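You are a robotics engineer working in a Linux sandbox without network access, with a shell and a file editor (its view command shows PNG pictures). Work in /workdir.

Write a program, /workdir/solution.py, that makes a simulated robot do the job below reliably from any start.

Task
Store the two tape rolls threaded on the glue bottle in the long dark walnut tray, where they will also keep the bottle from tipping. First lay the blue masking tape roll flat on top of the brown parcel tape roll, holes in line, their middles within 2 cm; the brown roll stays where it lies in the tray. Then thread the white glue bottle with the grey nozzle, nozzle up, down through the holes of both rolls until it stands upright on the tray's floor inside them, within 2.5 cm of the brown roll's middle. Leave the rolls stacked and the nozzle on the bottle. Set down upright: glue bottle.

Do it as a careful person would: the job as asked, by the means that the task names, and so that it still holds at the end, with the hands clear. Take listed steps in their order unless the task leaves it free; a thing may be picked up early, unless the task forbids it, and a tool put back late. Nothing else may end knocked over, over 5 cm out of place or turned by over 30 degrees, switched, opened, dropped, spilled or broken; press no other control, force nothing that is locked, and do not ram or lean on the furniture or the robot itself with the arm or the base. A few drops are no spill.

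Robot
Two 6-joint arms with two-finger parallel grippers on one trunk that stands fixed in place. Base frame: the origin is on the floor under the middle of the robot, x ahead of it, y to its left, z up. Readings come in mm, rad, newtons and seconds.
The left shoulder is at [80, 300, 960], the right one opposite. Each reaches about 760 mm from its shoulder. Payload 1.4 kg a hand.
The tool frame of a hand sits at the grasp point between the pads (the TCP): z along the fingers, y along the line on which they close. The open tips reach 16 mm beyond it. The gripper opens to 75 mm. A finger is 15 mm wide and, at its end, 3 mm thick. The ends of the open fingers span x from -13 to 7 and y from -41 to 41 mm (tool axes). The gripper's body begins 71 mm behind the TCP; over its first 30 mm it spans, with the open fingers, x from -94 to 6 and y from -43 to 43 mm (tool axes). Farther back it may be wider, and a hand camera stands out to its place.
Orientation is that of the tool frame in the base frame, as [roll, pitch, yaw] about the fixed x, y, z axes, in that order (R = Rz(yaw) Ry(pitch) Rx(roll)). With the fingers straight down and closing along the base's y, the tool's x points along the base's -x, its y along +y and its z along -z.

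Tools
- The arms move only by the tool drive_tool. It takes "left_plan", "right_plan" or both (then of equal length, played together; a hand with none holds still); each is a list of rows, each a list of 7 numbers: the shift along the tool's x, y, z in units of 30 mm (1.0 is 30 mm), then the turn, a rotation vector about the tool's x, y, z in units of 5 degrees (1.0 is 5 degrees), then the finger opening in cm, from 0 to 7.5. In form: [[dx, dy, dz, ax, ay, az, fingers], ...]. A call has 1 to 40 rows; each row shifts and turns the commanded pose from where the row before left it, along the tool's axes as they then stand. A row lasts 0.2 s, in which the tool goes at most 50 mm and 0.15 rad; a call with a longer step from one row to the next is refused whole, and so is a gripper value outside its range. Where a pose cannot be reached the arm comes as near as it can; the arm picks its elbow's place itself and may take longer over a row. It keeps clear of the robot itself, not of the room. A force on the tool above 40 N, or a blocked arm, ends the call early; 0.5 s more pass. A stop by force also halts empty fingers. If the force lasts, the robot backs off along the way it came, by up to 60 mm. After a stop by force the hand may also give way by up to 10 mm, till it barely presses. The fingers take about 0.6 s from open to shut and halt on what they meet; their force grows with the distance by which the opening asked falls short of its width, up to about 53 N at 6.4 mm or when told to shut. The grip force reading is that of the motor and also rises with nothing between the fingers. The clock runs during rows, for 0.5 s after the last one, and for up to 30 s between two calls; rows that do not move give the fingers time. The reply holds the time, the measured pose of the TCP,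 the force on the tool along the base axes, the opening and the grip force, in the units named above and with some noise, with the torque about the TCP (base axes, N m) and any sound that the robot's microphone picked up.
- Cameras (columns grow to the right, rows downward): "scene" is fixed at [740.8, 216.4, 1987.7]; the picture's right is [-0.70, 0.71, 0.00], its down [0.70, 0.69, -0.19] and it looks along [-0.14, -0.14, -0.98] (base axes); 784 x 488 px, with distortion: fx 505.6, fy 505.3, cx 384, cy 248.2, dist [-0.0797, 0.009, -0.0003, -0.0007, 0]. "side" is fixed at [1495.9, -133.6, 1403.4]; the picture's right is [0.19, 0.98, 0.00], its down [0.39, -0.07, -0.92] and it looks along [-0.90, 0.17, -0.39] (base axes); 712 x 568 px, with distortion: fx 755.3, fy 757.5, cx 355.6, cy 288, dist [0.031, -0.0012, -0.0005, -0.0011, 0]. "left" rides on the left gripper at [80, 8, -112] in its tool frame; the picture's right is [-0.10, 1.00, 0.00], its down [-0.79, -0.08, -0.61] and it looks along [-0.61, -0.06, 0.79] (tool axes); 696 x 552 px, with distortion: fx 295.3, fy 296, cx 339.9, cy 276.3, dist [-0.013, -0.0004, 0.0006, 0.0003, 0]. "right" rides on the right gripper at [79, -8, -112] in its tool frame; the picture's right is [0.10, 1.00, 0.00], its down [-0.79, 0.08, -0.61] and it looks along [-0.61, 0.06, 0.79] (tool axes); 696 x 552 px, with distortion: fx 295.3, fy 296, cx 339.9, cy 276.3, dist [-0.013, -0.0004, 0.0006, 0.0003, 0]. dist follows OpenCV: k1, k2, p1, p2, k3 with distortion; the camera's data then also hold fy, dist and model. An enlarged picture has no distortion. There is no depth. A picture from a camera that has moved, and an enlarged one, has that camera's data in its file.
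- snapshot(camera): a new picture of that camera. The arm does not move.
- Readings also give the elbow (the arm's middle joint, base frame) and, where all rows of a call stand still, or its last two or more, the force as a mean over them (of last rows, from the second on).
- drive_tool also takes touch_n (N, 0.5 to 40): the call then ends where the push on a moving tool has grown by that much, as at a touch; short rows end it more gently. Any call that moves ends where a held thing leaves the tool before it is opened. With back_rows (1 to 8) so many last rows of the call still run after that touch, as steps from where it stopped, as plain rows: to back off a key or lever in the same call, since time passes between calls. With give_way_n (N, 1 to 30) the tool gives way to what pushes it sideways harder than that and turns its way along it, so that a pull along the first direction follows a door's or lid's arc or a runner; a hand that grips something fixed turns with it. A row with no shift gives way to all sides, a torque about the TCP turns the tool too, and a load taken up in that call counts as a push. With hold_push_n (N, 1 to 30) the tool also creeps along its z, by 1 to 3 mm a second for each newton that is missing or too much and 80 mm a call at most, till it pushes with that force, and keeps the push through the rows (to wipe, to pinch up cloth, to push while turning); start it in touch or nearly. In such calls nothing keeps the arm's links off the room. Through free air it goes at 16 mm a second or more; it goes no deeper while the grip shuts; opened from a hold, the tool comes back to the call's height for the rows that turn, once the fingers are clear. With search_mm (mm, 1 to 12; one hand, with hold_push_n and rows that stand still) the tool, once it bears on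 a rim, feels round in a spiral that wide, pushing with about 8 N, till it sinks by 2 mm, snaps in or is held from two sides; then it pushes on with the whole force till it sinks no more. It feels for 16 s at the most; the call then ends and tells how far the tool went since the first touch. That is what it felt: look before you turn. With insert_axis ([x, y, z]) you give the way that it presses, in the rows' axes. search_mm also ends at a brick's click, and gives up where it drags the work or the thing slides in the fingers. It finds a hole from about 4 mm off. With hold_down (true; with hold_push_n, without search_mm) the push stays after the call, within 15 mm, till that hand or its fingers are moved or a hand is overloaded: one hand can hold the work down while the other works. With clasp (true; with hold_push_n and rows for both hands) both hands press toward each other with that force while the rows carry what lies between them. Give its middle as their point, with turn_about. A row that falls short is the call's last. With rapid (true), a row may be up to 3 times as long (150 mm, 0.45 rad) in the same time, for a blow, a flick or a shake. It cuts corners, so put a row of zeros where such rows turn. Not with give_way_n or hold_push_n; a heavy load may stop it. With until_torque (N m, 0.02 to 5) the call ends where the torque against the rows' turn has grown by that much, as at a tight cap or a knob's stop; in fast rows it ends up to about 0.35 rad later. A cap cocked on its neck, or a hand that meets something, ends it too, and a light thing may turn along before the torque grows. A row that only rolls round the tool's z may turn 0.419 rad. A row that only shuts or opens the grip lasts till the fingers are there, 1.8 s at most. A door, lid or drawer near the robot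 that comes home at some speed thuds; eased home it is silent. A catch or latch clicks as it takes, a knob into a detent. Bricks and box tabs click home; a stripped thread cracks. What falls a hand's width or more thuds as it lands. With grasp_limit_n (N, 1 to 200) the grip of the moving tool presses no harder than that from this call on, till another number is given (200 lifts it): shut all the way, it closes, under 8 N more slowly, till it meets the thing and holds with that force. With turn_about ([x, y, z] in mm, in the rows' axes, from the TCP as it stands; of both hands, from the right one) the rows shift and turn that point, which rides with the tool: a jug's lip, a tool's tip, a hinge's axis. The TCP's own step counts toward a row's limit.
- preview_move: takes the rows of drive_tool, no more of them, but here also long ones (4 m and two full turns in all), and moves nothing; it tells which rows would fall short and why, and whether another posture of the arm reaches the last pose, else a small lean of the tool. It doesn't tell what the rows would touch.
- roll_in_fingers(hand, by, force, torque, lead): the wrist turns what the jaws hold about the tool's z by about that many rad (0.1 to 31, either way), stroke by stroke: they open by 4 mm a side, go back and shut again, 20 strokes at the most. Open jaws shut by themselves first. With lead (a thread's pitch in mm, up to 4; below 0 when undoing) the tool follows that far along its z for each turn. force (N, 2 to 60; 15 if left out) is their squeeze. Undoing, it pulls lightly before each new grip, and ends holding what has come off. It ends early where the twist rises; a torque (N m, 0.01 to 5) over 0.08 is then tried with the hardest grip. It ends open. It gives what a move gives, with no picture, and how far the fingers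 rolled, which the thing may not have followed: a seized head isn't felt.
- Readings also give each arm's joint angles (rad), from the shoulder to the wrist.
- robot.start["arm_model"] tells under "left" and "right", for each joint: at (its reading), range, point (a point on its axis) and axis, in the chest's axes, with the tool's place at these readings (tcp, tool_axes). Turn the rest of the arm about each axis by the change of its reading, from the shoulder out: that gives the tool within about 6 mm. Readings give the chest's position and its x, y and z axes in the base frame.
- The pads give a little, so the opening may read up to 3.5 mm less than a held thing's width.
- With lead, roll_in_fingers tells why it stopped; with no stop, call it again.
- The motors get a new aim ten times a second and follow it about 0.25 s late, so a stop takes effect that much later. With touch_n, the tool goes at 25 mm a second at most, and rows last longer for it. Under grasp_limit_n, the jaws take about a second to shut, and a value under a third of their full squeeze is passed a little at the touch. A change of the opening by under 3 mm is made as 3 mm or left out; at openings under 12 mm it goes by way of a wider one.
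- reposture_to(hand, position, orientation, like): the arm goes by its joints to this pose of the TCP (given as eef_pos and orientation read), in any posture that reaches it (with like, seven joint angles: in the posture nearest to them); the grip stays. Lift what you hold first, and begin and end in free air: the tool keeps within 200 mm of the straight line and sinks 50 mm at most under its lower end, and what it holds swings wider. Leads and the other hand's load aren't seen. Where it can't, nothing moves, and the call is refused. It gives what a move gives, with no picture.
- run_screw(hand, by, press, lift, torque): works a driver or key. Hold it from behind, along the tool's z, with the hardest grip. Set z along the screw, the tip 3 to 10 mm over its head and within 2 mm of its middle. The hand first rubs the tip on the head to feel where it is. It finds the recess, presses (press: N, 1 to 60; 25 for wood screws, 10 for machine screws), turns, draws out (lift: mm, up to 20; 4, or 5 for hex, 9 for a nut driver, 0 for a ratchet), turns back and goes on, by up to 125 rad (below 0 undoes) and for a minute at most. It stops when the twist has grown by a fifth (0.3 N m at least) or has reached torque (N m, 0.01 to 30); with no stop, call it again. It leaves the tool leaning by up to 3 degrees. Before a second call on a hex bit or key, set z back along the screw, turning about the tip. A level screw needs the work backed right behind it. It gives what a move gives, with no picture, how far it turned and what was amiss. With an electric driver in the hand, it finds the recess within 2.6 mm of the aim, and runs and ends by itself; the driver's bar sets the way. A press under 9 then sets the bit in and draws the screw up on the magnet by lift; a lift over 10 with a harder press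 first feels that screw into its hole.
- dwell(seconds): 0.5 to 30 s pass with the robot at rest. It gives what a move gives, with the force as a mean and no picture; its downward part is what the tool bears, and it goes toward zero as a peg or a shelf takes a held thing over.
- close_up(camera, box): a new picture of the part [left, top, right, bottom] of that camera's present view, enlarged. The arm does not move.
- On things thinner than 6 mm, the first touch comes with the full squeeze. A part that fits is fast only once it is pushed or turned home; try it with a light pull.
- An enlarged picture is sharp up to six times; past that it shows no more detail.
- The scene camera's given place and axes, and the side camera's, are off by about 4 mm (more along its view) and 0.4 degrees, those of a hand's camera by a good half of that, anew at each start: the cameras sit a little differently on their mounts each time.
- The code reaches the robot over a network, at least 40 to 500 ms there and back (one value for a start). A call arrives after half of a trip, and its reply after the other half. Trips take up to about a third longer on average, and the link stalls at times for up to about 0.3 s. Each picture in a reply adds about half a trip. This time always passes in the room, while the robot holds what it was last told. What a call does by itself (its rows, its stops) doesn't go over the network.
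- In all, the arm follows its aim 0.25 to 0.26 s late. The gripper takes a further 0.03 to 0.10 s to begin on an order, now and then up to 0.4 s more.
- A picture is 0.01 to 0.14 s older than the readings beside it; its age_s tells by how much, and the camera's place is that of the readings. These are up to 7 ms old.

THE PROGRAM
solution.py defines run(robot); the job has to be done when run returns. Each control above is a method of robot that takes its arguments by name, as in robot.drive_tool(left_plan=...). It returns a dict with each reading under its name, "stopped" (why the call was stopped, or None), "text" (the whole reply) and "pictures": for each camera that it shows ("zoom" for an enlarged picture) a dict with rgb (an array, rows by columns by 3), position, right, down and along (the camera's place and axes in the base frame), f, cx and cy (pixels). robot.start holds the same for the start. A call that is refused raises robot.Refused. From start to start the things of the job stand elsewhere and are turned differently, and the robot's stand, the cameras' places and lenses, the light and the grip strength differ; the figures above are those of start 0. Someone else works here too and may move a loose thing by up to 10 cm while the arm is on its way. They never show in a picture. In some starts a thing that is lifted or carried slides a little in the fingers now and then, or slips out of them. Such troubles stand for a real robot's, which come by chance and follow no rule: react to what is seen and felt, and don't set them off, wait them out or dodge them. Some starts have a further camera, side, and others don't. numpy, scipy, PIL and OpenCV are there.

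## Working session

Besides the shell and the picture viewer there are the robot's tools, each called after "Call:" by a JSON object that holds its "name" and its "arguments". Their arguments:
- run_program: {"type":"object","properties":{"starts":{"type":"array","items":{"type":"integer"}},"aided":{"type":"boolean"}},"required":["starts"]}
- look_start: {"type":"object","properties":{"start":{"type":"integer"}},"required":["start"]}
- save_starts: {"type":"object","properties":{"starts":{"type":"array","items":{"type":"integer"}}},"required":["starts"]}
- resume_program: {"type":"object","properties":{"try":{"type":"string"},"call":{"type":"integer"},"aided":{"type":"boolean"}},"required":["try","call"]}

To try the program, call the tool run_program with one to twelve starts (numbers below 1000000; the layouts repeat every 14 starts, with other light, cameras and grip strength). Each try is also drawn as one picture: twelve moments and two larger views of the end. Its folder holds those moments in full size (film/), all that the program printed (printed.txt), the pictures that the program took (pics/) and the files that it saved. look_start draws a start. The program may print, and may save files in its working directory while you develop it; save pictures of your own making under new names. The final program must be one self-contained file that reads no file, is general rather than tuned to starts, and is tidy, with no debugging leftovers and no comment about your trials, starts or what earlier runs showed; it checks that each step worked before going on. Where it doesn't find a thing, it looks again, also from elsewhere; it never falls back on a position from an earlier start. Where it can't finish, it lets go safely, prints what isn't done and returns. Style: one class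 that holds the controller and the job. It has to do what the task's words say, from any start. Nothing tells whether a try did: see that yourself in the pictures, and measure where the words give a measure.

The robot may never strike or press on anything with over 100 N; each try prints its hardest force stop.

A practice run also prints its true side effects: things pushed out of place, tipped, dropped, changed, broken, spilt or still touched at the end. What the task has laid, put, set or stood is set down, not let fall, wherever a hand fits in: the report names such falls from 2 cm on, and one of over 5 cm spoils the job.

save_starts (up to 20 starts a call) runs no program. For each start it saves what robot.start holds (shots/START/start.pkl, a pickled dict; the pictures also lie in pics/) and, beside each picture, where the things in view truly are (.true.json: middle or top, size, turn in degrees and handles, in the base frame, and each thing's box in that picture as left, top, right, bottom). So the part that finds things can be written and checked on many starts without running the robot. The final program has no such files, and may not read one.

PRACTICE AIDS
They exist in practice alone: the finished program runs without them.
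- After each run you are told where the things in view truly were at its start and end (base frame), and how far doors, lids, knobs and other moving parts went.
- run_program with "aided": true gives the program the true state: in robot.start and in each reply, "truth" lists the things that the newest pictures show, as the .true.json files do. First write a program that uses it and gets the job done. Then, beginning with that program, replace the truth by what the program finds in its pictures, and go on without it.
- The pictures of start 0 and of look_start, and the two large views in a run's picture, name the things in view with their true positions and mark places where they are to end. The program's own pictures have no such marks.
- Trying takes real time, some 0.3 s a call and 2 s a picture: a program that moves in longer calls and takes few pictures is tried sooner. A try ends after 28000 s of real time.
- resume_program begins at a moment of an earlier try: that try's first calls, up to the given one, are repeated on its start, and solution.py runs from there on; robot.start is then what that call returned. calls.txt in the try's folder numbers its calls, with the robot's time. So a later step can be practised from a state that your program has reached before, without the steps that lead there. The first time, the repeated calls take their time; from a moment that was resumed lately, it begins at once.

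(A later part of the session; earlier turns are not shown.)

```bash
cd /workdir && sed -n 800,1130p solution.py
```

```text
            self.park(hand)
            yield pic

    def examine(self, shape, frames, pic):
        """Looks closely for a thing near poses that an overview suggests. Returns the best score, pose and camera."""
        fits, camera = [], pic["camera"]
        for frame in frames:
            close, shift = self.view("scene", middle_of(shape, frame)), 5 if camera == "scene" else 12
            guesses = restings(shape, frame, close["pose"][:3, 3], self.level_under(shape, frame), shift)
            fits.append((*best_fit(close, shape, guesses), "scene"))
            if fits[-1][0] > shape["found"] + 0.2:
                break
            if camera != "scene" and fits[-1][0] < shape["found"]:
                fits.append((best_fit(pic, shape, [(frame, spread_of(12, 8, 3), 0.0)])[0], frame, camera))
        return max(fits, key=lambda fit: fit[0])

    def find(self, shape):
        """Looks for a thing where it was last and all over the bench, in one overview after the other."""
        name = shape["name"]
        last = [self.where.pop(name)] if name in self.where else []
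        for pic in self.overviews():
            score, frame, camera = self.examine(shape, last + candidates(pic, shape), pic)
            if score >= shape["found"]:
                self.where[name], self.seen_by[name] = frame, camera
                if self.is_flat(shape) and frame[2, 3] < FLOOR - 3:
                    self.spots.setdefault(name, []).append(pose([*frame[:2, 3], BENCH]))
                return
        raise LookupError(f"the {name} was not found")

    def find_tray(self):
        """Finds the tray round the brown roll."""
        self.where.pop("tray", None)
        foot, steps = self.place_of(BROWN)[:3, 3] - (FLOOR - BENCH) * UP, np.arange(-10, 10.1, 1)
        for pic in self.overviews():
            fits = []
            frame = sweep(pic, TRAY, pose(foot, turn(np.outer(np.radians(np.arange(0, 360, 3)), UP))),
                          grid(range(-174, 175, 6), range(-30, 31, 6), [0]))[0][1]
            for flip in (0, 180):
                yaws = np.outer(np.radians(flip + np.arange(-2, 2.1, 0.5)), np.eye(6)[5])
                fits.append(sweep(pic, TRAY, nudged(frame, yaws), grid(steps, steps, [0]))[0])
            close, spread = self.view("scene", foot), spread_of(1.5 if pic["camera"] == "scene" else 12, yaw=0.3)
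            score, twist, _ = locate(close, TRAY, fits[0][1], spread)
            if score >= TRAY["sure"]:
                self.where["tray"], self.tall_wall_votes = nudged(fits[0][1], twist), fits[0][0] - fits[1][0]
                return self.vote_on_tall_wall(close)
        raise LookupError("the tray was not found")

    def vote_on_tall_wall(self, pic):
        """From above, the tray looks much the same either way round: every view of it has a say."""
        frames = [self.where["tray"], nudged(self.where["tray"], np.pi * np.eye(6)[5])]
        scores = [locate(pic, TRAY, frame, spread_of(2, 2, 0.3, 1))[0] for frame in frames]
        self.tall_wall_votes += scores[0] - scores[1] if min(scores) else 0.0
        if self.tall_wall_votes < 0:
            self.where["tray"], self.tall_wall_votes = frames[1], -self.tall_wall_votes

    def see_grasp(self):
        """Sees in the hand's camera how the thing sits in the fingers. Returns whether it was made out."""
        hand, shape, pic = self.hand, self.shape, self.view(self.hand)
        score, frame = best_fit(pic, shape, slides(shape, self.tool(hand), self.place_of(shape)))
        self.grip = self.gap(hand)
        if score >= shape["held"]:
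            self.grasp = np.linalg.inv(self.tool(hand)) @ frame
        return score >= shape["held"]

    def check_grasp(self):
        seen = self.see_grasp()
        if abs(self.grip - self.shape["width"]) > 5:
            raise RuntimeError(f"the {self.shape['name']} is not held as it should be")
        return seen

    # ---- planning

    def goal_of(self, shape):
        """Where a thing belongs."""
        brown = self.place_of(BROWN)
        if shape is BLUE:
            return shifted(brown, BROWN["height"] * UP)
        return pose([*(brown[:2, 3] + self.place_of(BLUE)[:2, 3]) / 2, FLOOR])

    def pick_costs(self, hand, shape, grasps, headings):
        """Costs of taking a thing up, by grasp and heading."""
        frame = self.place_of(shape)
        tools = np.concatenate([holding(grasp, frame, headings) for grasp in grasps])
        costs = self.cost(hand, tools, shape["opening"], shape)
        able = np.flatnonzero(costs < AWKWARD)
        for back, rise, _ in shape["approach"][:-2] if len(able) else ():
            shifts = rise * UP - back * unit(tools[able, :3, 2] * [1, 1, 0])
            costs[able] += 0.5 * self.crowding(hand, shifted(tools[able], shifts), shape["opening"], shape)
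        return costs.reshape(len(grasps), -1) + self.askew(hand, frame, headings)

    def place_costs(self, hand, shape, grasps, headings):
        """Costs of putting a thing in its place, by grasp and heading."""
        costs = 0.0
        for share, rise, lean in ((1.0, 0, 0), (0.5, shape["descent"][0][0], 8)):
            frame = shifted(self.goal_of(shape), rise * UP)
            tools = np.concatenate([holding(grasp, frame, headings, lean) for grasp in grasps])
            costs += share * self.cost(hand, tools, shape["release"], shape)
        return costs.reshape(len(grasps), -1)

    def plan_pick(self, shape, hands):
        """The hand, grasp and heading that best serve both for picking a thing up and for putting it in its place."""
        (grasps, insecurity), headings, plans = grasps_of(shape), np.arange(-120, 120, 4.0), []
        for hand in hands:
            picks = self.pick_costs(hand, shape, grasps, headings)
            able = np.flatnonzero(picks.min(1) < 0.75 * AWKWARD)
            if len(able):
                places = np.minimum(self.place_costs(hand, shape, grasps[able], headings).min(1), 2 * AWKWARD)
                totals = picks[able].min(1) + insecurity[able] + places
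                best = able[totals.argmin()]
                far = np.linalg.norm(self.place_of(shape)[:2, 3] - self.model[hand]["points"][1, :2])
                plans.append((totals.min() + 0.001 * far, hand, grasps[best], headings[picks[best].argmin()]))
        if not plans:
            raise RuntimeError(f"no hand can get at the {shape['name']}")
        return min(plans, key=lambda plan: plan[0])[1:]

    def stages(self, target):
        return self.shape["aside" if target[2, 3] < FLOOR else "descent"]

    def hoverings(self, target, headings, rise, limit):
        """Tool poses that hold the thing above a target, by heading and lean, and their costs."""
        headings, leans = grid(headings, np.linspace(-limit, limit, 9)).T
        rises = rise + self.shape["radius"] * np.abs(np.sin(np.radians(leans)))
        tools = shifted(holding(self.grasp, target, headings, leans), np.outer(rises, UP))
        return tools, self.cost(self.hand, tools, self.shape["release"], self.shape) + 0.5 * np.abs(leans) / limit

    def over(self, target, heading, rise, limit):
        """The tool pose that holds the thing above a target, leaning no more than room and reach call for."""
        tools, costs = self.hoverings(target, [heading], rise, limit)
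        return tools[costs.argmin()]

    def heading_for(self, target):
        """The best heading for setting the held thing down at a target, or None if there is no good one."""
        headings, stages = np.arange(-100, 100, 2.0), self.stages(target)
        first, last = (self.hoverings(target, headings, *stages[end])[1].reshape(-1, 9).min(1) for end in (0, -1))
        costs = 0.5 * first + last + (target[2, 3] < FLOOR) * self.askew(self.hand, target, headings)
        return headings[costs.argmin()] if costs.min() < AWKWARD else None

    # ---- steps

    def pick(self, shape):
        """Closes in on a thing by stages, with a look at each, takes it and lifts it."""
        name = shape["name"]
        hand, grasp, heading = self.plan_pick(shape, HANDS)
        self.hand, self.shape, self.opening[hand] = hand, shape, shape["opening"]

        def approach(back, rise, leans):
            tool = holding(grasp, self.place_of(shape), heading, offset=[-back, 0, rise])
            return self.eased(hand, tool, [0], leans, shape)

        self.go(hand, approach(*shape["approach"][0]))
        if self.has_moved(shape):
            raise RuntimeError(f"the {name} is no longer where it was")
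        shift = 1.2 if self.seen_by[name] == "scene" else 15
        self.doubt[hand][9:], self.doubt[hand][:, 9:] = 0, 0
        self.doubt[hand][9:, 9:] = spread_of(shift, 0.5, 0.2) if self.is_flat(shape) else spread_of(shift + 3, 12, 5)
        if not self.learn(self.view(hand), shape, slacks=(0, 1)):
            raise RuntimeError(f"the {hand} hand's camera does not see the {name} where it should be")
        self.vote_on_tall_wall(self.view(hand))
        _, grasp, heading = self.plan_pick(shape, [hand])
        for index, stage in enumerate(shape["approach"]):
            self.trail.append(self.tool(hand))
            off = self.move(hand, [approach(*stage)], pace=(25, 25, 10, 8)[index], corrections=(0, 2, 2, 2)[index])
            if not self.learn(self.view(hand), shape) and self.has_moved(shape):
                raise RuntimeError(f"the {name} is no longer where it was")
        if np.abs(off).max() > 7:
            raise RuntimeError(f"the {hand} hand did not get round the {name}")
        tool = holding(grasp, self.place_of(shape), heading)
        if np.linalg.norm(difference(self.tool(hand), tool)[:3]) > 3:
            self.move(hand, [tool], pace=8)
        self.fingers(hand, 0)
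        if abs(self.gap(hand) - shape["width"]) > 5:
            self.fingers(hand, shape["opening"])
            raise RuntimeError(f"the fingers did not close on the {name}")
        self.grasp, self.trail = np.linalg.inv(self.tool(hand)) @ self.place_of(shape), []
        self.check_grasp()
        self.move(hand, [self.eased(hand, shifted(self.tool(hand), 35 * UP), (0, 5), (0, 3, 6), shape)], pace=12)
        self.check_grasp()

    def carry(self, target, heading, short=0.0):
        """Brings the held thing above a target, or to some distance short of there."""
        hand, start, foot = self.hand, self.tool(self.hand), self.place_of(self.shape)[2, 3]
        rise, limit = self.stages(target)[0]
        target = shifted(target, -short * pointing(heading, 90)[:, 2])
        routes = [[self.over(target, heading, rise, limit)]]
        for extra in (0, 20, 45, 75):
            lifted = shifted(start, max(0, target[2, 3] + rise + extra - foot) * UP)
            routes.append([self.eased(hand, lifted, (0, 15, 35, 60), (0, 5, 10), self.shape),
                           self.over(target, heading, rise + extra, limit), *routes[0]])
        self.travel(hand, routes, corrections=1)

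    def line_up(self):
        """Above the rolls: looks at the held thing, and at them, once more."""
        shape, seen = self.shape, self.check_grasp()
        pic = self.view("scene", middle_of(shape, self.place_of(shape)))
        if not self.learn(pic, shape, spread_of(1, 4, 1.5), (0, 0.5)) and not seen:
            raise RuntimeError(f"the {shape['name']} is not seen in the hand")
        if shape is BLUE and not self.learn(self.view(self.hand), BROWN, spread_of(1.5, 1, 0.5), (0, 0.3)):
            raise RuntimeError("the brown roll is not seen where it was")

    def set_down(self, target, heading):
        """Lowers the held thing from above a target until it stands, and lets go."""
        hand, shape = self.hand, self.shape
        *stages, last = self.stages(target)
        for index, stage in enumerate(stages):
            tool = self.over(target, heading, *stage)
            off = self.move(hand, [tool], pace=10, corrections=(1, 3, 1, 1)[index])
            if index == 1 and self.see_grasp():
                tool = self.over(target, heading, *stage)
                if np.linalg.norm(difference(tool, self.tool(hand))[:3]) > 2.5:
                    off = self.move(hand, [tool], pace=10, corrections=2)
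            if off[2] > 12:
                raise RuntimeError(f"the {shape['name']} caught on something on its way down")
            self.trail.append(tool)
        self.move(hand, [self.over(target, heading, *last)], pace=5, press=0.8)
        if abs(self.clearance(shape)) > 15:
            raise RuntimeError(f"the {shape['name']} did not come to rest on its level")
        self.release()

    def release(self):
        hand, shape, frame = self.hand, self.shape, self.place_of(self.shape)
        self.where[shape["name"]], self.grasp = pose([*frame[:2, 3], self.level_under(shape, frame)]), None
        if self.gap(hand) > 3:
            self.move(hand, [self.tool(hand)])
        self.fingers(hand, shape["release"])

    def deliver(self):
        """Puts the held thing in its place."""
        shape, target = self.shape, self.goal_of(self.shape)

        def way_in():
            heading = self.heading_for(target)
            if heading is None:
                raise RuntimeError(f"the {shape['name']} needs another grasp to be put in its place")
            return heading

        heading = way_in()
        if shape is BOTTLE and apart(target, self.place_of(shape)) > 65:
            self.carry(target, heading, 65)
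            self.check_grasp()
        if self.has_moved(BROWN if shape is BLUE else BLUE):
            raise RuntimeError("the rolls are no longer where they were")
        self.carry(target, heading)
        self.line_up()
        self.set_down(target, way_in())

    def set_aside(self):
        """Sets the held thing down at a place on the bench where it has stood before."""
        shape = self.shape
        for spot in self.spots.get(shape["name"], ()):
            rim = placed(spot, ring(shape["radius"], 10))
            free = all(distance_to(other, frame, rim).min() > 5 for other, frame in self.things() if other is not shape)
            heading = self.heading_for(spot) if free else None
            if heading is not None:
                self.carry(spot, heading)
                return self.set_down(spot, heading)
        raise RuntimeError(f"there is no place to set the {shape['name']} aside")

    def retrace(self):
        trail, self.trail = self.trail[::-1], []
        if trail:
            self.move(self.hand, trail, pace=15)

    def empty_hand(self, may_carry):
        """Parts with the held thing: aside if it hangs in the air, else on what is under it."""
        hand, shape = self.hand, self.shape
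        self.see_grasp()
        if self.grip > 3 and self.clearance(shape) > 15 and may_carry:
            self.retrace()
            self.regain(hand)
            return self.set_aside()
        if self.grip > 3 and self.clearance(shape) > 4:
            self.move(hand, [shifted(self.tool(hand), -self.clearance(shape) * UP)], pace=5, press=0.8)
        self.release()

    def withdraw(self):
        """Empties the working hand and parks it. Returns whether that could be done."""
        for attempt in range(5):
            hand = self.hand
            if hand is None:
                break
            try:
                if self.grasp is not None:
                    self.empty_hand(attempt < 2)
                self.retrace()
                tool = self.tool(hand)
                if self.shape is BOTTLE and apart(tool, self.place_of(BOTTLE)) < 100 or hand in self.adrift:
                    back = shifted(tool, 25 * UP - (90 if self.shape is BOTTLE else 20) * unit(tool[:3, 2] * [1, 1, 0]))
                    self.move(hand, [self.eased(hand, back, [0], (0, -10, 10), None)])
                self.regain(hand)
                self.park(hand)
                self.hand = self.shape = None
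            except self.troubles as trouble:
                print(f"While backing out: {trouble}.")
        return self.hand is None

    def survey(self, tolerance):
        """Brings the places of the things up to date, and with them what is done."""
        if "tray" not in self.where or "brown roll" not in self.where:
            self.find(BROWN)
            self.find_tray()
        self.find(BLUE)
        self.find(BOTTLE)
        if apart(self.place_of(BLUE), self.place_of(BROWN)) > 25 and self.has_moved(BROWN):
            self.find(BROWN)
            self.find_tray()
        brown, blue, bottle = (self.place_of(shape) for shape in (BROWN, BLUE, BOTTLE))
        self.threaded = apart(bottle, brown) < 20 and lean_of(bottle) < 8 and self.clearance(BOTTLE) < 25
        self.stacked = apart(blue, brown) < (19 if self.threaded else tolerance) and lean_of(blue) < 8

    def run(self):
        for rounds in range(ROUNDS + 1):
            try:
                self.survey(tolerance=min(7 + rounds, 14))
                if self.threaded or rounds == ROUNDS:
                    break
                self.pick(BOTTLE if self.stacked else BLUE)
                self.deliver()
            except self.troubles as trouble:
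                print(f"Backing out: {trouble}.")
            except LookupError as lack:
                print(f"Giving up: {lack}.")
                break
            if not self.withdraw():
                print(f"Giving up: the {self.hand} hand is not clear.")
                break
        print(f"{'Done' if self.stacked else 'Not done'}: laying the blue roll on the brown one.")
        print(f"{'Done' if self.stacked and self.threaded else 'Not done'}: standing the glue bottle inside them.")


def run(robot):
    TapeStorer(robot).run()
```

```bash
cd /workdir; ls runs/021_start54 runs/021_start54/pics | head -120
```

```text
runs/021_start54:
calls.txt
film
film.png
pics
printed.txt
solution.py

runs/021_start54/pics:
000_left.json
000_left.png
000_right.json
000_right.png
000_scene.json
000_scene.png
000_side.json
000_side.png
001_scene.json
001_scene.png
002_zoom.json
002_zoom.png
003_scene.json
003_scene.png
004_zoom.json
004_zoom.png
005_scene.json
005_scene.png
006_zoom.json
006_zoom.png
007_scene.json
007_scene.png
008_zoom.json
008_zoom.png
009_zoom.json
009_zoom.png
010_zoom.json
010_zoom.png
011_zoom.json
011_zoom.png
012_zoom.json
012_zoom.png
015_zoom.json
015_zoom.png
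016_left.json
016_left.png
017_left.json
017_left.png
019_left.json
019_left.png
024_left.json
024_left.png
026_left.json
026_left.png
029_left.json
029_left.png
031_left.json
031_left.png
038_scene.json
038_scene.png
039_zoom.json
039_zoom.png
040_scene.json
040_scene.png
041_zoom.json
041_zoom.png
042_zoom.json
042_zoom.png
043_zoom.json
043_zoom.png
044_zoom.json
044_zoom.png
045_zoom.json
045_zoom.png
046_zoom.json
046_zoom.png
049_zoom.json
049_zoom.png
050_left.json
050_left.png
051_left.json
051_left.png
053_left.json
053_left.png
057_left.json
057_left.png
059_left.json
059_left.png
062_left.json
062_left.png
064_left.json
064_left.png
071_scene.json
071_scene.png
072_zoom.json
072_zoom.png
073_scene.json
073_scene.png
074_zoom.json
074_zoom.png
075_zoom.json
075_zoom.png
076_zoom.json
076_zoom.png
077_zoom.json
077_zoom.png
078_zoom.json
078_zoom.png
079_zoom.json
079_zoom.png
082_zoom.json
082_zoom.png
083_left.json
083_left.png
084_left.json
084_left.png
086_left.json
086_left.png
090_left.json
090_left.png
092_left.json
```

Call:
{"name": "run_program", "arguments": {"starts": [56,57,58,59,60,61,62,63,64,65,66,67]}}

```text
start 56: the program ran to its end; ended at 321 s after 248 calls; force stops 0; side effects: none; picture: runs/022_start56/film.png
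truly, at the start (base frame, mm): masking tape middle [540.0, 316.0, 872.0], turned 53.0 degrees; parcel tape roll middle [658.0, 82.0, 890.0], turned 0.0 degrees; glue bottle middle [623.0, -67.0, 934.0], turned 106.0 degrees; walnut tray middle [758.0, 82.0, 909.0], turned 0.0 degrees; thin lath middle [564.0, -372.0, 866.0], turned 5.0 degrees; fibreboard offcut middle [561.0, -250.0, 884.0], turned 66.0 degrees; short plank middle [602.0, -188.0, 871.0], turned 0.0 degrees; spruce slat middle [602.0, -420.0, 865.0], turned 13.0 degrees; stained rail middle [652.0, -328.0, 871.0], turned 0.0 degrees; inner runner rail middle [645.0, -370.0, 892.0], slid to 0.0 (shut 0.0, open 140.0); drawer runner middle [646.0, -370.0, 891.0], turned -21.0 degrees; tapered strip middle [608.0, -480.0, 869.0], turned 6.0 degrees; glue nozzle cap middle [623.0, -67.0, 1016.0], turned 106.0 degrees; clipped box side middle [763.0, -528.0, 902.0], turned -3.0 degrees
truly, at the end (base frame, mm): masking tape middle [655.0, 82.0, 926.0], turned 97.0 degrees; parcel tape roll middle [658.0, 82.0, 890.0], turned 0.0 degrees; glue bottle middle [656.0, 82.0, 940.0], turned 118.0 degrees; walnut tray middle [758.0, 82.0, 908.0], turned 0.0 degrees; thin lath middle [564.0, -372.0, 866.0], turned 5.0 degrees; fibreboard offcut middle [561.0, -250.0, 884.0], turned 66.0 degrees; short plank middle [602.0, -188.0, 871.0], turned 0.0 degrees; spruce slat middle [602.0, -420.0, 865.0], turned 13.0 degrees; stained rail middle [652.0, -328.0, 871.0], turned 0.0 degrees; inner runner rail middle [645.0, -370.0, 892.0], slid to 0.0 (shut 0.0, open 140.0); drawer runner middle [646.0, -370.0, 891.0], turned -21.0 degrees; tapered strip middle [608.0, -480.0, 869.0], turned 6.0 degrees; squat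 block middle [735.0, -400.0, 873.0], turned 90.0 degrees; glue nozzle cap middle [656.0, 82.0, 1022.0], turned 118.0 degrees; pine block middle [810.0, -423.0, 883.0], turned 0.0 degrees; clipped box side middle [763.0, -528.0, 902.0], turned -3.0 degrees
truly, parts that move: inner runner rail slides from 0 (shut) to 140 (open) mm: 0 at the start, 0 to 0 on the way, 0 at the end
Backing out: the blue roll is no longer where it was.
Backing out: the blue roll has slipped.
While backing out: the blue roll has slipped.
Backing out: stopped in row 5 (left hand): the held thing left the tool; the commanded pose is now the measured one.
Backing out: the blue roll has slipped.
While backing out: the blue roll has slipped.
Backing out: stopped in row 6 (left hand): the held thing left the tool; the commanded pose is now the measured one.
Done: laying the blue roll on the brown one.
Done: standing the glue bottle inside them.

start 57: the program ran to its end; ended at 160 s after 97 calls; force stops 0; side effects: none; picture: runs/022_start57/film.png
truly, at the start (base frame, mm): masking tape middle [556.0, 258.0, 872.0], turned 83.0 degrees; parcel tape roll middle [658.0, 32.0, 890.0], turned 0.0 degrees; glue bottle middle [642.0, -124.0, 934.0], turned 17.0 degrees; walnut tray middle [758.0, 32.0, 909.0], turned 0.0 degrees; fibreboard offcut middle [561.0, -300.0, 884.0], turned 66.0 degrees; thin lath middle [564.0, -422.0, 866.0], turned 5.0 degrees; short plank middle [602.0, -238.0, 871.0], turned 0.0 degrees; spruce slat middle [602.0, -470.0, 865.0], turned 13.0 degrees; stained rail middle [652.0, -378.0, 871.0], turned 0.0 degrees; inner runner rail middle [645.0, -420.0, 892.0], slid to 0.0 (shut 0.0, open 140.0); drawer runner middle [646.0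, -420.0, 891.0], turned -21.0 degrees; glue nozzle cap middle [642.0, -124.0, 1016.0], turned 17.0 degrees; tapered strip middle [608.0, -530.0, 869.0], turned 6.0 degrees
truly, at the end (base frame, mm): masking tape middle [658.0, 34.0, 926.0], turned 19.0 degrees; parcel tape roll middle [658.0, 32.0, 890.0], turned 0.0 degrees; glue bottle middle [660.0, 31.0, 940.0], turned 53.0 degrees; walnut tray middle [758.0, 32.0, 908.0], turned 0.0 degrees; fibreboard offcut middle [561.0, -300.0, 884.0], turned 66.0 degrees; thin lath middle [564.0, -422.0, 866.0], turned 5.0 degrees; short plank middle [602.0, -238.0, 871.0], turned 0.0 degrees; spruce slat middle [602.0, -470.0, 865.0], turned 13.0 degrees; stained rail middle [652.0, -378.0, 871.0], turned 0.0 degrees; inner runner rail middle [645.0, -420.0, 892.0], slid to 0.0 (shut 0.0, open 140.0); drawer runner middle [646.0, -420.0, 891.0], turned -21.0 degrees; tapered strip middle [608.0, -530.0, 869.0], turned 6.0 degrees; glue nozzle cap middle [660.0, 31.0, 1022.0], turned 53.0 degrees
truly, parts that move: inner runner rail slides from 0 (shut) to 140 (open) mm: 0 at the start, 0 to 0 on the way, 0 at the end
Done: laying the blue roll on the brown one.
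Done: standing the glue bottle inside them.

start 58: the program ran to its end; ended at 237 s after 149 calls; force stops 0; side effects: none; picture: runs/022_start58/film.png
truly, at the start (base frame, mm): masking tape middle [605.0, 236.0, 872.0], turned 158.0 degrees; parcel tape roll middle [658.0, 32.0, 890.0], turned 0.0 degrees; glue bottle middle [619.0, -113.0, 934.0], turned -167.0 degrees; walnut tray middle [758.0, 32.0, 909.0], turned 0.0 degrees; fibreboard offcut middle [561.0, -300.0, 884.0], turned 66.0 degrees; thin lath middle [564.0, -422.0, 866.0], turned 5.0 degrees; short plank middle [602.0, -238.0, 871.0], turned 0.0 degrees; spruce slat middle [602.0, -470.0, 865.0], turned 13.0 degrees; stained rail middle [652.0, -378.0, 871.0], turned 0.0 degrees; inner runner rail middle [645.0, -420.0, 892.0], slid to 0.0 (shut 0.0, open 140.0); drawer runner middle [646.0, -420.0, 891.0], turned -21.0 degrees; glue nozzle cap middle [619.0, -113.0, 1016.0], turned -167.0 degrees; tapered strip middle [608.0, -530.0, 869.0], turned 6.0 degrees; squat block middle [735.0, -450.0, 873.0], turned 90.0 degrees; pine block middle [810.0, -473.0, 883.0], turned 0.0 degrees
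truly, at the end (base frame, mm): masking tape middle [660.0, 28.0, 926.0], turned 104.0 degrees; parcel tape roll middle [658.0, 32.0, 890.0], turned 0.0 degrees; glue bottle middle [661.0, 28.0, 940.0], turned 172.0 degrees; walnut tray middle [758.0, 32.0, 908.0], turned 0.0 degrees; fibreboard offcut middle [561.0, -300.0, 884.0], turned 66.0 degrees; thin lath middle [564.0, -422.0, 866.0], turned 5.0 degrees; short plank middle [602.0, -238.0, 871.0], turned 0.0 degrees; spruce slat middle [602.0, -470.0, 865.0], turned 13.0 degrees; stained rail middle [652.0, -378.0, 871.0], turned 0.0 degrees; inner runner rail middle [645.0, -420.0, 892.0], slid to 0.0 (shut 0.0, open 140.0); drawer runner middle [646.0, -420.0, 891.0], turned -21.0 degrees; tapered strip middle [608.0, -530.0, 869.0], turned 6.0 degrees; glue nozzle cap middle [661.0, 28.0, 1022.0], turned 172.0 degrees
truly, parts that move: inner runner rail slides from 0 (shut) to 140 (open) mm: 0 at the start, 0 to 0 on the way, 0 at the end
Backing out: stopped in row 6 (left hand): the held thing left the tool; the commanded pose is now the measured one.
Backing out: stopped in row 5 (right hand): the held thing left the tool; the commanded pose is now the measured one.
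Done: laying the blue roll on the brown one.
Done: standing the glue bottle inside them.

start 59: the program ran to its end; ended at 114 s after 94 calls; force stops 0; side effects: none; picture: runs/022_start59/film.png
truly, at the start (base frame, mm): masking tape middle [536.0, 264.0, 872.0], turned -53.0 degrees; parcel tape roll middle [658.0, 32.0, 890.0], turned 0.0 degrees; glue bottle middle [678.0, -131.0, 934.0], turned -98.0 degrees; walnut tray middle [758.0, 32.0, 909.0], turned 0.0 degrees; fibreboard offcut middle [561.0, -300.0, 884.0], turned 66.0 degrees; thin lath middle [564.0, -422.0, 866.0], turned 5.0 degrees; short plank middle [602.0, -238.0, 871.0], turned 0.0 degrees; spruce slat middle [602.0, -470.0, 865.0], turned 13.0 degrees; stained rail middle [652.0, -378.0, 871.0], turned 0.0 degrees; inner runner rail middle [645.0, -420.0, 892.0], slid to 0.0 (shut 0.0, open 140.0); drawer runner middle [646.0, -420.0, 891.0], turned -21.0 degrees; tapered strip middle [608.0, -530.0, 869.0], turned 6.0 degrees; glue nozzle cap middle [678.0, -131.0, 1016.0], turned -98.0 degrees; squat block middle [735.0, -450.0, 873.0], turned 90.0 degrees; pine block middle [810.0, -473.0, 883.0], turned 0.0 degrees
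truly, at the end (base frame, mm): masking tape middle [658.0, 36.0, 926.0], turned -114.0 degrees; parcel tape roll middle [658.0, 32.0, 890.0], turned 0.0 degrees; glue bottle middle [663.0, 32.0, 940.0], turned -59.0 degrees; walnut tray middle [758.0, 32.0, 908.0], turned 0.0 degrees; fibreboard offcut middle [561.0, -300.0, 884.0], turned 66.0 degrees; thin lath middle [564.0, -422.0, 866.0], turned 5.0 degrees; short plank middle [602.0, -238.0, 871.0], turned 0.0 degrees; spruce slat middle [602.0, -470.0, 865.0], turned 13.0 degrees; stained rail middle [652.0, -378.0, 871.0], turned 0.0 degrees; inner runner rail middle [645.0, -420.0, 892.0], slid to 0.0 (shut 0.0, open 140.0); drawer runner middle [646.0, -420.0, 891.0], turned -21.0 degrees; tapered strip middle [608.0, -530.0, 869.0], turned 6.0 degrees; glue nozzle cap middle [663.0, 32.0, 1022.0], turned -59.0 degrees
truly, parts that move: inner runner rail slides from 0 (shut) to 140 (open) mm: 0 at the start, 0 to 0 on the way, 0 at the end
Done: laying the blue roll on the brown one.
Done: standing the glue bottle inside them.

start 60: the program ran to its end; ended at 119 s after 97 calls; force stops 0; side effects: none; picture: runs/022_start60/film.png
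truly, at the start (base frame, mm): masking tape middle [578.0, 301.0, 872.0], turned -107.0 degrees; parcel tape roll middle [658.0, 82.0, 890.0], turned 0.0 degrees; glue bottle middle [616.0, -72.0, 934.0], turned -136.0 degrees; walnut tray middle [758.0, 82.0, 909.0], turned 0.0 degrees; fibreboard offcut middle [561.0, -250.0, 884.0], turned 66.0 degrees; short plank middle [602.0, -188.0, 871.0], turned 0.0 degrees; spruce slat middle [602.0, -420.0, 865.0], turned 13.0 degrees; stained rail middle [652.0, -328.0, 871.0], turned 0.0 degrees; tapered strip middle [608.0, -480.0, 869.0], turned 6.0 degrees; glue nozzle cap middle [616.0, -72.0, 1016.0], turned -136.0 degrees; clipped box side middle [763.0, -528.0, 902.0], turned -3.0 degrees
truly, at the end (base frame, mm): masking tape middle [659.0, 83.0, 926.0], turned -148.0 degrees; parcel tape roll middle [658.0, 82.0, 890.0], turned 0.0 degrees; glue bottle middle [660.0, 84.0, 940.0], turned 167.0 degrees; walnut tray middle [758.0, 82.0, 908.0], turned 0.0 degrees; fibreboard offcut middle [561.0, -250.0, 884.0], turned 66.0 degrees; short plank middle [602.0, -188.0, 871.0], turned 0.0 degrees; spruce slat middle [602.0, -420.0, 865.0], turned 13.0 degrees; stained rail middle [652.0, -328.0, 871.0], turned 0.0 degrees; inner runner rail middle [645.0, -370.0, 892.0], slid to 0.0 (shut 0.0, open 140.0); drawer runner middle [646.0, -370.0, 891.0], turned -21.0 degrees; tapered strip middle [608.0, -480.0, 869.0], turned 6.0 degrees; squat block middle [735.0, -400.0, 873.0], turned 90.0 degrees; glue nozzle cap middle [660.0, 84.0, 1022.0], turned 167.0 degrees; clipped box side middle [763.0, -528.0, 902.0], turned -3.0 degrees
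truly, parts that move: inner runner rail slides from 0 (shut) to 140 (open) mm: 0 at the start, 0 to 0 on the way, 0 at the end
Done: laying the blue roll on the brown one.
Done: standing the glue bottle inside them.

start 61: the program ran to its end; ended at 171 s after 119 calls; force stops 0; side effects: none; picture: runs/022_start61/film.png
truly, at the start (base frame, mm): masking tape middle [504.0, 238.0, 872.0], turned -160.0 degrees; parcel tape roll middle [658.0, 32.0, 890.0], turned 0.0 degrees; glue bottle middle [664.0, -134.0, 934.0], turned -13.0 degrees; walnut tray middle [758.0, 32.0, 909.0], turned 0.0 degrees; fibreboard offcut middle [561.0, -300.0, 884.0], turned 66.0 degrees; thin lath middle [564.0, -422.0, 866.0], turned 5.0 degrees; short plank middle [602.0, -238.0, 871.0], turned 0.0 degrees; spruce slat middle [602.0, -470.0, 865.0], turned 13.0 degrees; stained rail middle [652.0, -378.0, 871.0], turned 0.0 degrees; inner runner rail middle [645.0, -420.0, 892.0], slid to 0.0 (shut 0.0, open 140.0); drawer runner middle [646.0, -420.0, 891.0], turned -21.0 degrees; tapered strip middle [608.0, -530.0, 869.0], turned 6.0 degrees; glue nozzle cap middle [664.0, -134.0, 1016.0], turned -13.0 degrees; squat block middle [735.0, -450.0, 873.0], turned 90.0 degrees; pine block middle [810.0, -473.0, 883.0], turned 0.0 degrees
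truly, at the end (base frame, mm): masking tape middle [656.0, 31.0, 926.0], turned -157.0 degrees; parcel tape roll middle [658.0, 32.0, 890.0], turned 0.0 degrees; glue bottle middle [662.0, 33.0, 940.0], turned 29.0 degrees; walnut tray middle [758.0, 32.0, 908.0], turned 0.0 degrees; fibreboard offcut middle [561.0, -300.0, 884.0], turned 66.0 degrees; thin lath middle [564.0, -422.0, 866.0], turned 5.0 degrees; short plank middle [602.0, -238.0, 871.0], turned 0.0 degrees; spruce slat middle [602.0, -470.0, 865.0], turned 13.0 degrees; stained rail middle [652.0, -378.0, 871.0], turned 0.0 degrees; inner runner rail middle [645.0, -420.0, 892.0], slid to 0.0 (shut 0.0, open 140.0); drawer runner middle [646.0, -420.0, 891.0], turned -21.0 degrees; tapered strip middle [608.0, -530.0, 869.0], turned 6.0 degrees; glue nozzle cap middle [662.0, 33.0, 1022.0], turned 29.0 degrees; squat block middle [735.0, -450.0, 873.0], turned 90.0 degrees
truly, parts that move: inner runner rail slides from 0 (shut) to 140 (open) mm: 0 at the start, 0 to 0 on the way, 0 at the end
Backing out: the blue roll is no longer where it was.
Done: laying the blue roll on the brown one.
Done: standing the glue bottle inside them.

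start 62: the program ran to its end; ended at 149 s after 108 calls; force stops 0; side effects: none; picture: runs/022_start62/film.png
truly, at the start (base frame, mm): masking tape middle [574.0, 257.0, 872.0], turned 2.0 degrees; parcel tape roll middle [658.0, 32.0, 890.0], turned 0.0 degrees; glue bottle middle [699.0, -131.0, 934.0], turned 133.0 degrees; walnut tray middle [758.0, 32.0, 909.0], turned 0.0 degrees; fibreboard offcut middle [561.0, -300.0, 884.0], turned 66.0 degrees; thin lath middle [564.0, -422.0, 866.0], turned 5.0 degrees; short plank middle [602.0, -238.0, 871.0], turned 0.0 degrees; spruce slat middle [602.0, -470.0, 865.0], turned 13.0 degrees; stained rail middle [652.0, -378.0, 871.0], turned 0.0 degrees; inner runner rail middle [645.0, -420.0, 892.0], slid to 0.0 (shut 0.0, open 140.0); drawer runner middle [646.0, -420.0, 891.0], turned -21.0 degrees; tapered strip middle [608.0, -530.0, 869.0], turned 6.0 degrees; squat block middle [735.0, -450.0, 873.0], turned 90.0 degrees; glue nozzle cap middle [699.0, -131.0, 1016.0], turned 133.0 degrees; pine block middle [810.0, -473.0, 883.0], turned 0.0 degrees
truly, at the end (base frame, mm): masking tape middle [656.0, 34.0, 926.0], turned -57.0 degrees; parcel tape roll middle [658.0, 32.0, 890.0], turned 0.0 degrees; glue bottle middle [661.0, 32.0, 940.0], turned 171.0 degrees; walnut tray middle [758.0, 32.0, 908.0], turned 0.0 degrees; fibreboard offcut middle [561.0, -300.0, 884.0], turned 66.0 degrees; thin lath middle [564.0, -422.0, 866.0], turned 5.0 degrees; short plank middle [602.0, -238.0, 871.0], turned 0.0 degrees; spruce slat middle [602.0, -470.0, 865.0], turned 13.0 degrees; stained rail middle [652.0, -378.0, 871.0], turned 0.0 degrees; inner runner rail middle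 [645.0, -420.0, 892.0], slid to 0.0 (shut 0.0, open 140.0); drawer runner middle [646.0, -420.0, 891.0], turned -21.0 degrees; tapered strip middle [608.0, -530.0, 869.0], turned 6.0 degrees; glue nozzle cap middle [661.0, 32.0, 1022.0], turned 171.0 degrees; squat block middle [735.0, -450.0, 873.0], turned 90.0 degrees
truly, parts that move: inner runner rail slides from 0 (shut) to 140 (open) mm: 0 at the start, 0 to 0 on the way, 0 at the end
Done: laying the blue roll on the brown one.
Done: standing the glue bottle inside them.

start 63: the program ran to its end; ended at 140 s after 94 calls; force stops 0; side effects: none; picture: runs/022_start63/film.png
truly, at the start (base frame, mm): masking tape middle [548.0, 234.0, 872.0], turned 3.0 degrees; parcel tape roll middle [658.0, 32.0, 890.0], turned 0.0 degrees; glue bottle middle [805.0, -238.0, 934.0], turned -79.0 degrees; walnut tray middle [758.0, 32.0, 909.0], turned 0.0 degrees; fibreboard offcut middle [561.0, -300.0, 884.0], turned 66.0 degrees; thin lath middle [564.0, -422.0, 866.0], turned 5.0 degrees; short plank middle [602.0, -238.0, 871.0], turned 0.0 degrees; spruce slat middle [602.0, -470.0, 865.0], turned 13.0 degrees; stained rail middle [652.0, -378.0, 871.0], turned 0.0 degrees; inner runner rail middle [645.0, -420.0, 892.0], slid to 0.0 (shut 0.0, open 140.0); drawer runner middle [646.0, -420.0, 891.0], turned -21.0 degrees; tapered strip middle [608.0, -530.0, 869.0], turned 6.0 degrees; squat block middle [735.0, -450.0, 873.0], turned 90.0 degrees; glue nozzle cap middle [805.0, -238.0, 1016.0], turned -79.0 degrees; pine block middle [810.0, -473.0, 883.0], turned 0.0 degrees
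truly, at the end (base frame, mm): masking tape middle [663.0, 36.0, 926.0], turned -42.0 degrees; parcel tape roll middle [658.0, 32.0, 890.0], turned 0.0 degrees; glue bottle middle [664.0, 34.0, 940.0], turned -14.0 degrees; walnut tray middle [758.0, 32.0, 908.0], turned 0.0 degrees; fibreboard offcut middle [561.0, -300.0, 884.0], turned 66.0 degrees; thin lath middle [564.0, -422.0, 866.0], turned 5.0 degrees; short plank middle [602.0, -238.0, 871.0], turned 0.0 degrees; spruce slat middle [602.0, -470.0, 865.0], turned 13.0 degrees; stained rail middle [652.0, -378.0, 871.0], turned 0.0 degrees; inner runner rail middle [645.0, -420.0, 892.0], slid to 0.0 (shut 0.0, open 140.0); drawer runner middle [646.0, -420.0, 891.0], turned -21.0 degrees; tapered strip middle [608.0, -530.0, 869.0], turned 6.0 degrees; glue nozzle cap middle [664.0, 34.0, 1022.0], turned -14.0 degrees
truly, parts that move: inner runner rail slides from 0 (shut) to 140 (open) mm: 0 at the start, 0 to 0 on the way, 0 at the end
Done: laying the blue roll on the brown one.
Done: standing the glue bottle inside them.

start 64: the program ran to its end; ended at 132 s after 101 calls; force stops 0; side effects: none; picture: runs/022_start64/film.png
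truly, at the start (base frame, mm): masking tape middle [600.0, 306.0, 872.0], turned -5.0 degrees; parcel tape roll middle [658.0, 32.0, 890.0], turned 0.0 degrees; glue bottle middle [600.0, -134.0, 934.0], turned 5.0 degrees; walnut tray middle [758.0, 32.0, 909.0], turned 0.0 degrees; fibreboard offcut middle [561.0, -300.0, 884.0], turned 66.0 degrees; thin lath middle [564.0, -422.0, 866.0], turned 5.0 degrees; short plank middle [602.0, -238.0, 871.0], turned 0.0 degrees; spruce slat middle [602.0, -470.0, 865.0], turned 13.0 degrees; stained rail middle [652.0, -378.0, 871.0], turned 0.0 degrees; inner runner rail middle [645.0, -420.0, 892.0], slid to 0.0 (shut 0.0, open 140.0); drawer runner middle [646.0, -420.0, 891.0], turned -21.0 degrees; glue nozzle cap middle [600.0, -134.0, 1016.0], turned 5.0 degrees; tapered strip middle [608.0, -530.0, 869.0], turned 6.0 degrees; squat block middle [735.0, -450.0, 873.0], turned 90.0 degrees
truly, at the end (base frame, mm): masking tape middle [657.0, 34.0, 926.0], turned -73.0 degrees; parcel tape roll middle [658.0, 32.0, 890.0], turned 0.0 degrees; glue bottle middle [658.0, 35.0, 940.0], turned -38.0 degrees; walnut tray middle [758.0, 32.0, 908.0], turned 0.0 degrees; fibreboard offcut middle [561.0, -300.0, 884.0], turned 66.0 degrees; thin lath middle [564.0, -422.0, 866.0], turned 5.0 degrees; short plank middle [602.0, -238.0, 871.0], turned 0.0 degrees; spruce slat middle [602.0, -470.0, 865.0], turned 13.0 degrees; stained rail middle [652.0, -378.0, 871.0], turned 0.0 degrees; inner runner rail middle [645.0, -420.0, 892.0], slid to 0.0 (shut 0.0, open 140.0); drawer runner middle [646.0, -420.0, 891.0], turned -21.0 degrees; tapered strip middle [608.0, -530.0, 869.0], turned 6.0 degrees; squat block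 middle [735.0, -450.0, 873.0], turned 90.0 degrees; glue nozzle cap middle [658.0, 35.0, 1022.0], turned -38.0 degrees
truly, parts that move: inner runner rail slides from 0 (shut) to 140 (open) mm: 0 at the start, 0 to 0 on the way, 0 at the end
Done: laying the blue roll on the brown one.
Done: standing the glue bottle inside them.

start 65: the program ran to its end; ended at 124 s after 106 calls; force stops 0; side effects: none; picture: runs/022_start65/film.png
truly, at the start (base frame, mm): masking tape middle [568.0, 278.0, 872.0], turned -104.0 degrees; parcel tape roll middle [658.0, 32.0, 890.0], turned 0.0 degrees; glue bottle middle [614.0, -128.0, 934.0], turned -107.0 degrees; walnut tray middle [758.0, 32.0, 909.0], turned 0.0 degrees; fibreboard offcut middle [561.0, -300.0, 884.0], turned 66.0 degrees; thin lath middle [564.0, -422.0, 866.0], turned 5.0 degrees; short plank middle [602.0, -238.0, 871.0], turned 0.0 degrees; spruce slat middle [602.0, -470.0, 865.0], turned 13.0 degrees; stained rail middle [652.0, -378.0, 871.0], turned 0.0 degrees; inner runner rail middle [645.0, -420.0, 892.0], slid to 0.0 (shut 0.0, open 140.0); drawer runner middle [646.0, -420.0, 891.0], turned -21.0 degrees; glue nozzle cap middle [614.0, -128.0, 1016.0], turned -107.0 degrees; tapered strip middle [608.0, -530.0, 869.0], turned 6.0 degrees; squat block middle [735.0, -450.0, 873.0], turned 90.0 degrees; pine block middle [810.0, -473.0, 883.0], turned 0.0 degrees
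truly, at the end (base frame, mm): masking tape middle [659.0, 33.0, 926.0], turned -171.0 degrees; parcel tape roll middle [658.0, 32.0, 890.0], turned 0.0 degrees; glue bottle middle [662.0, 31.0, 940.0], turned -73.0 degrees; walnut tray middle [758.0, 32.0, 908.0], turned 0.0 degrees; fibreboard offcut middle [561.0, -300.0, 884.0], turned 66.0 degrees; thin lath middle [564.0, -422.0, 866.0], turned 5.0 degrees; short plank middle [602.0, -238.0, 871.0], turned 0.0 degrees; spruce slat middle [602.0, -470.0, 865.0], turned 13.0 degrees; stained rail middle [652.0, -378.0, 871.0], turned 0.0 degrees; inner runner rail middle [645.0, -420.0, 892.0], slid to 0.0 (shut 0.0, open 140.0); drawer runner middle [646.0, -420.0, 891.0], turned -21.0 degrees; tapered strip middle [608.0, -530.0, 869.0], turned 6.0 degrees; glue nozzle cap middle [662.0, 31.0, 1022.0], turned -73.0 degrees
truly, parts that move: inner runner rail slides from 0 (shut) to 140 (open) mm: 0 at the start, 0 to 0 on the way, 0 at the end
Done: laying the blue roll on the brown one.
Done: standing the glue bottle inside them.

start 66: the program ran to its end; ended at 147 s after 100 calls; force stops 0; side effects: none; picture: runs/022_start66/film.png
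truly, at the start (base frame, mm): masking tape middle [593.0, 278.0, 872.0], turned -171.0 degrees; parcel tape roll middle [658.0, 82.0, 890.0], turned 0.0 degrees; glue bottle middle [655.0, -86.0, 934.0], turned -80.0 degrees; walnut tray middle [758.0, 82.0, 909.0], turned 0.0 degrees; thin lath middle [564.0, -372.0, 866.0], turned 5.0 degrees; fibreboard offcut middle [561.0, -250.0, 884.0], turned 66.0 degrees; spruce slat middle [602.0, -420.0, 865.0], turned 13.0 degrees; short plank middle [602.0, -188.0, 871.0], turned 0.0 degrees; inner runner rail middle [645.0, -370.0, 892.0], slid to 0.0 (shut 0.0, open 140.0); stained rail middle [652.0, -328.0, 871.0], turned 0.0 degrees; drawer runner middle [646.0, -370.0, 891.0], turned -21.0 degrees; tapered strip middle [608.0, -480.0, 869.0], turned 6.0 degrees; glue nozzle cap middle [655.0, -86.0, 1016.0], turned -80.0 degrees; clipped box side middle [763.0, -528.0, 902.0], turned -3.0 degrees
truly, at the end (base frame, mm): masking tape middle [657.0, 82.0, 926.0], turned 171.0 degrees; parcel tape roll middle [658.0, 82.0, 890.0], turned 0.0 degrees; glue bottle middle [660.0, 82.0, 940.0], turned -134.0 degrees; walnut tray middle [758.0, 82.0, 908.0], turned 0.0 degrees; thin lath middle [564.0, -372.0, 866.0], turned 5.0 degrees; fibreboard offcut middle [561.0, -250.0, 884.0], turned 66.0 degrees; short plank middle [602.0, -188.0, 871.0], turned 0.0 degrees; spruce slat middle [602.0, -420.0, 865.0], turned 13.0 degrees; inner runner rail middle [645.0, -370.0, 892.0], slid to 0.0 (shut 0.0, open 140.0); stained rail middle [652.0, -328.0, 871.0], turned 0.0 degrees; drawer runner middle [646.0, -370.0, 891.0], turned -21.0 degrees; tapered strip middle [608.0, -480.0, 869.0], turned 6.0 degrees;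 squat block middle [735.0, -400.0, 873.0], turned 90.0 degrees; glue nozzle cap middle [660.0, 82.0, 1022.0], turned -134.0 degrees; clipped box side middle [763.0, -528.0, 902.0], turned -3.0 degrees
truly, parts that move: inner runner rail slides from 0 (shut) to 140 (open) mm: 0 at the start, 0 to 0 on the way, 0 at the end
Done: laying the blue roll on the brown one.
Done: standing the glue bottle inside them.

start 67: the program ran to its end; ended at 128 s after 102 calls; force stops 0; side effects: none; picture: runs/022_start67/film.png
truly, at the start (base frame, mm): masking tape middle [579.0, 264.0, 872.0], turned 150.0 degrees; parcel tape roll middle [658.0, 32.0, 890.0], turned 0.0 degrees; glue bottle middle [690.0, -137.0, 934.0], turned 70.0 degrees; walnut tray middle [758.0, 32.0, 909.0], turned 0.0 degrees; fibreboard offcut middle [561.0, -300.0, 884.0], turned 66.0 degrees; thin lath middle [564.0, -422.0, 866.0], turned 5.0 degrees; short plank middle [602.0, -238.0, 871.0], turned 0.0 degrees; stained rail middle [652.0, -378.0, 871.0], turned 0.0 degrees; spruce slat middle [602.0, -470.0, 865.0], turned 13.0 degrees; inner runner rail middle [645.0, -420.0, 892.0], slid to 0.0 (shut 0.0, open 140.0); drawer runner middle [646.0, -420.0, 891.0], turned -21.0 degrees; tapered strip middle [608.0, -530.0, 869.0], turned 6.0 degrees; glue nozzle cap middle [690.0, -137.0, 1016.0], turned 70.0 degrees; squat block middle [735.0, -450.0, 873.0], turned 90.0 degrees; pine block middle [810.0, -473.0, 883.0], turned 0.0 degrees
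truly, at the end (base frame, mm): masking tape middle [665.0, 32.0, 926.0], turned 84.0 degrees; parcel tape roll middle [658.0, 32.0, 890.0], turned 0.0 degrees; glue bottle middle [665.0, 31.0, 940.0], turned 112.0 degrees; walnut tray middle [758.0, 32.0, 908.0], turned 0.0 degrees; fibreboard offcut middle [561.0, -300.0, 884.0], turned 66.0 degrees; thin lath middle [564.0, -422.0, 866.0], turned 5.0 degrees; short plank middle [602.0, -238.0, 871.0], turned 0.0 degrees; spruce slat middle [602.0, -470.0, 865.0], turned 13.0 degrees; stained rail middle [652.0, -378.0, 871.0], turned 0.0 degrees; inner runner rail middle [645.0, -420.0, 892.0], slid to 0.0 (shut 0.0, open 140.0); drawer runner middle [646.0, -420.0, 891.0], turned -21.0 degrees; tapered strip middle [608.0, -530.0, 869.0], turned 6.0 degrees; glue nozzle cap middle [665.0, 31.0, 1022.0], turned 112.0 degrees
truly, parts that move: inner runner rail slides from 0 (shut) to 140 (open) mm: 0 at the start, 0 to 0 on the way, 0 at the end
Done: laying the blue roll on the brown one.
Done: standing the glue bottle inside them.
```

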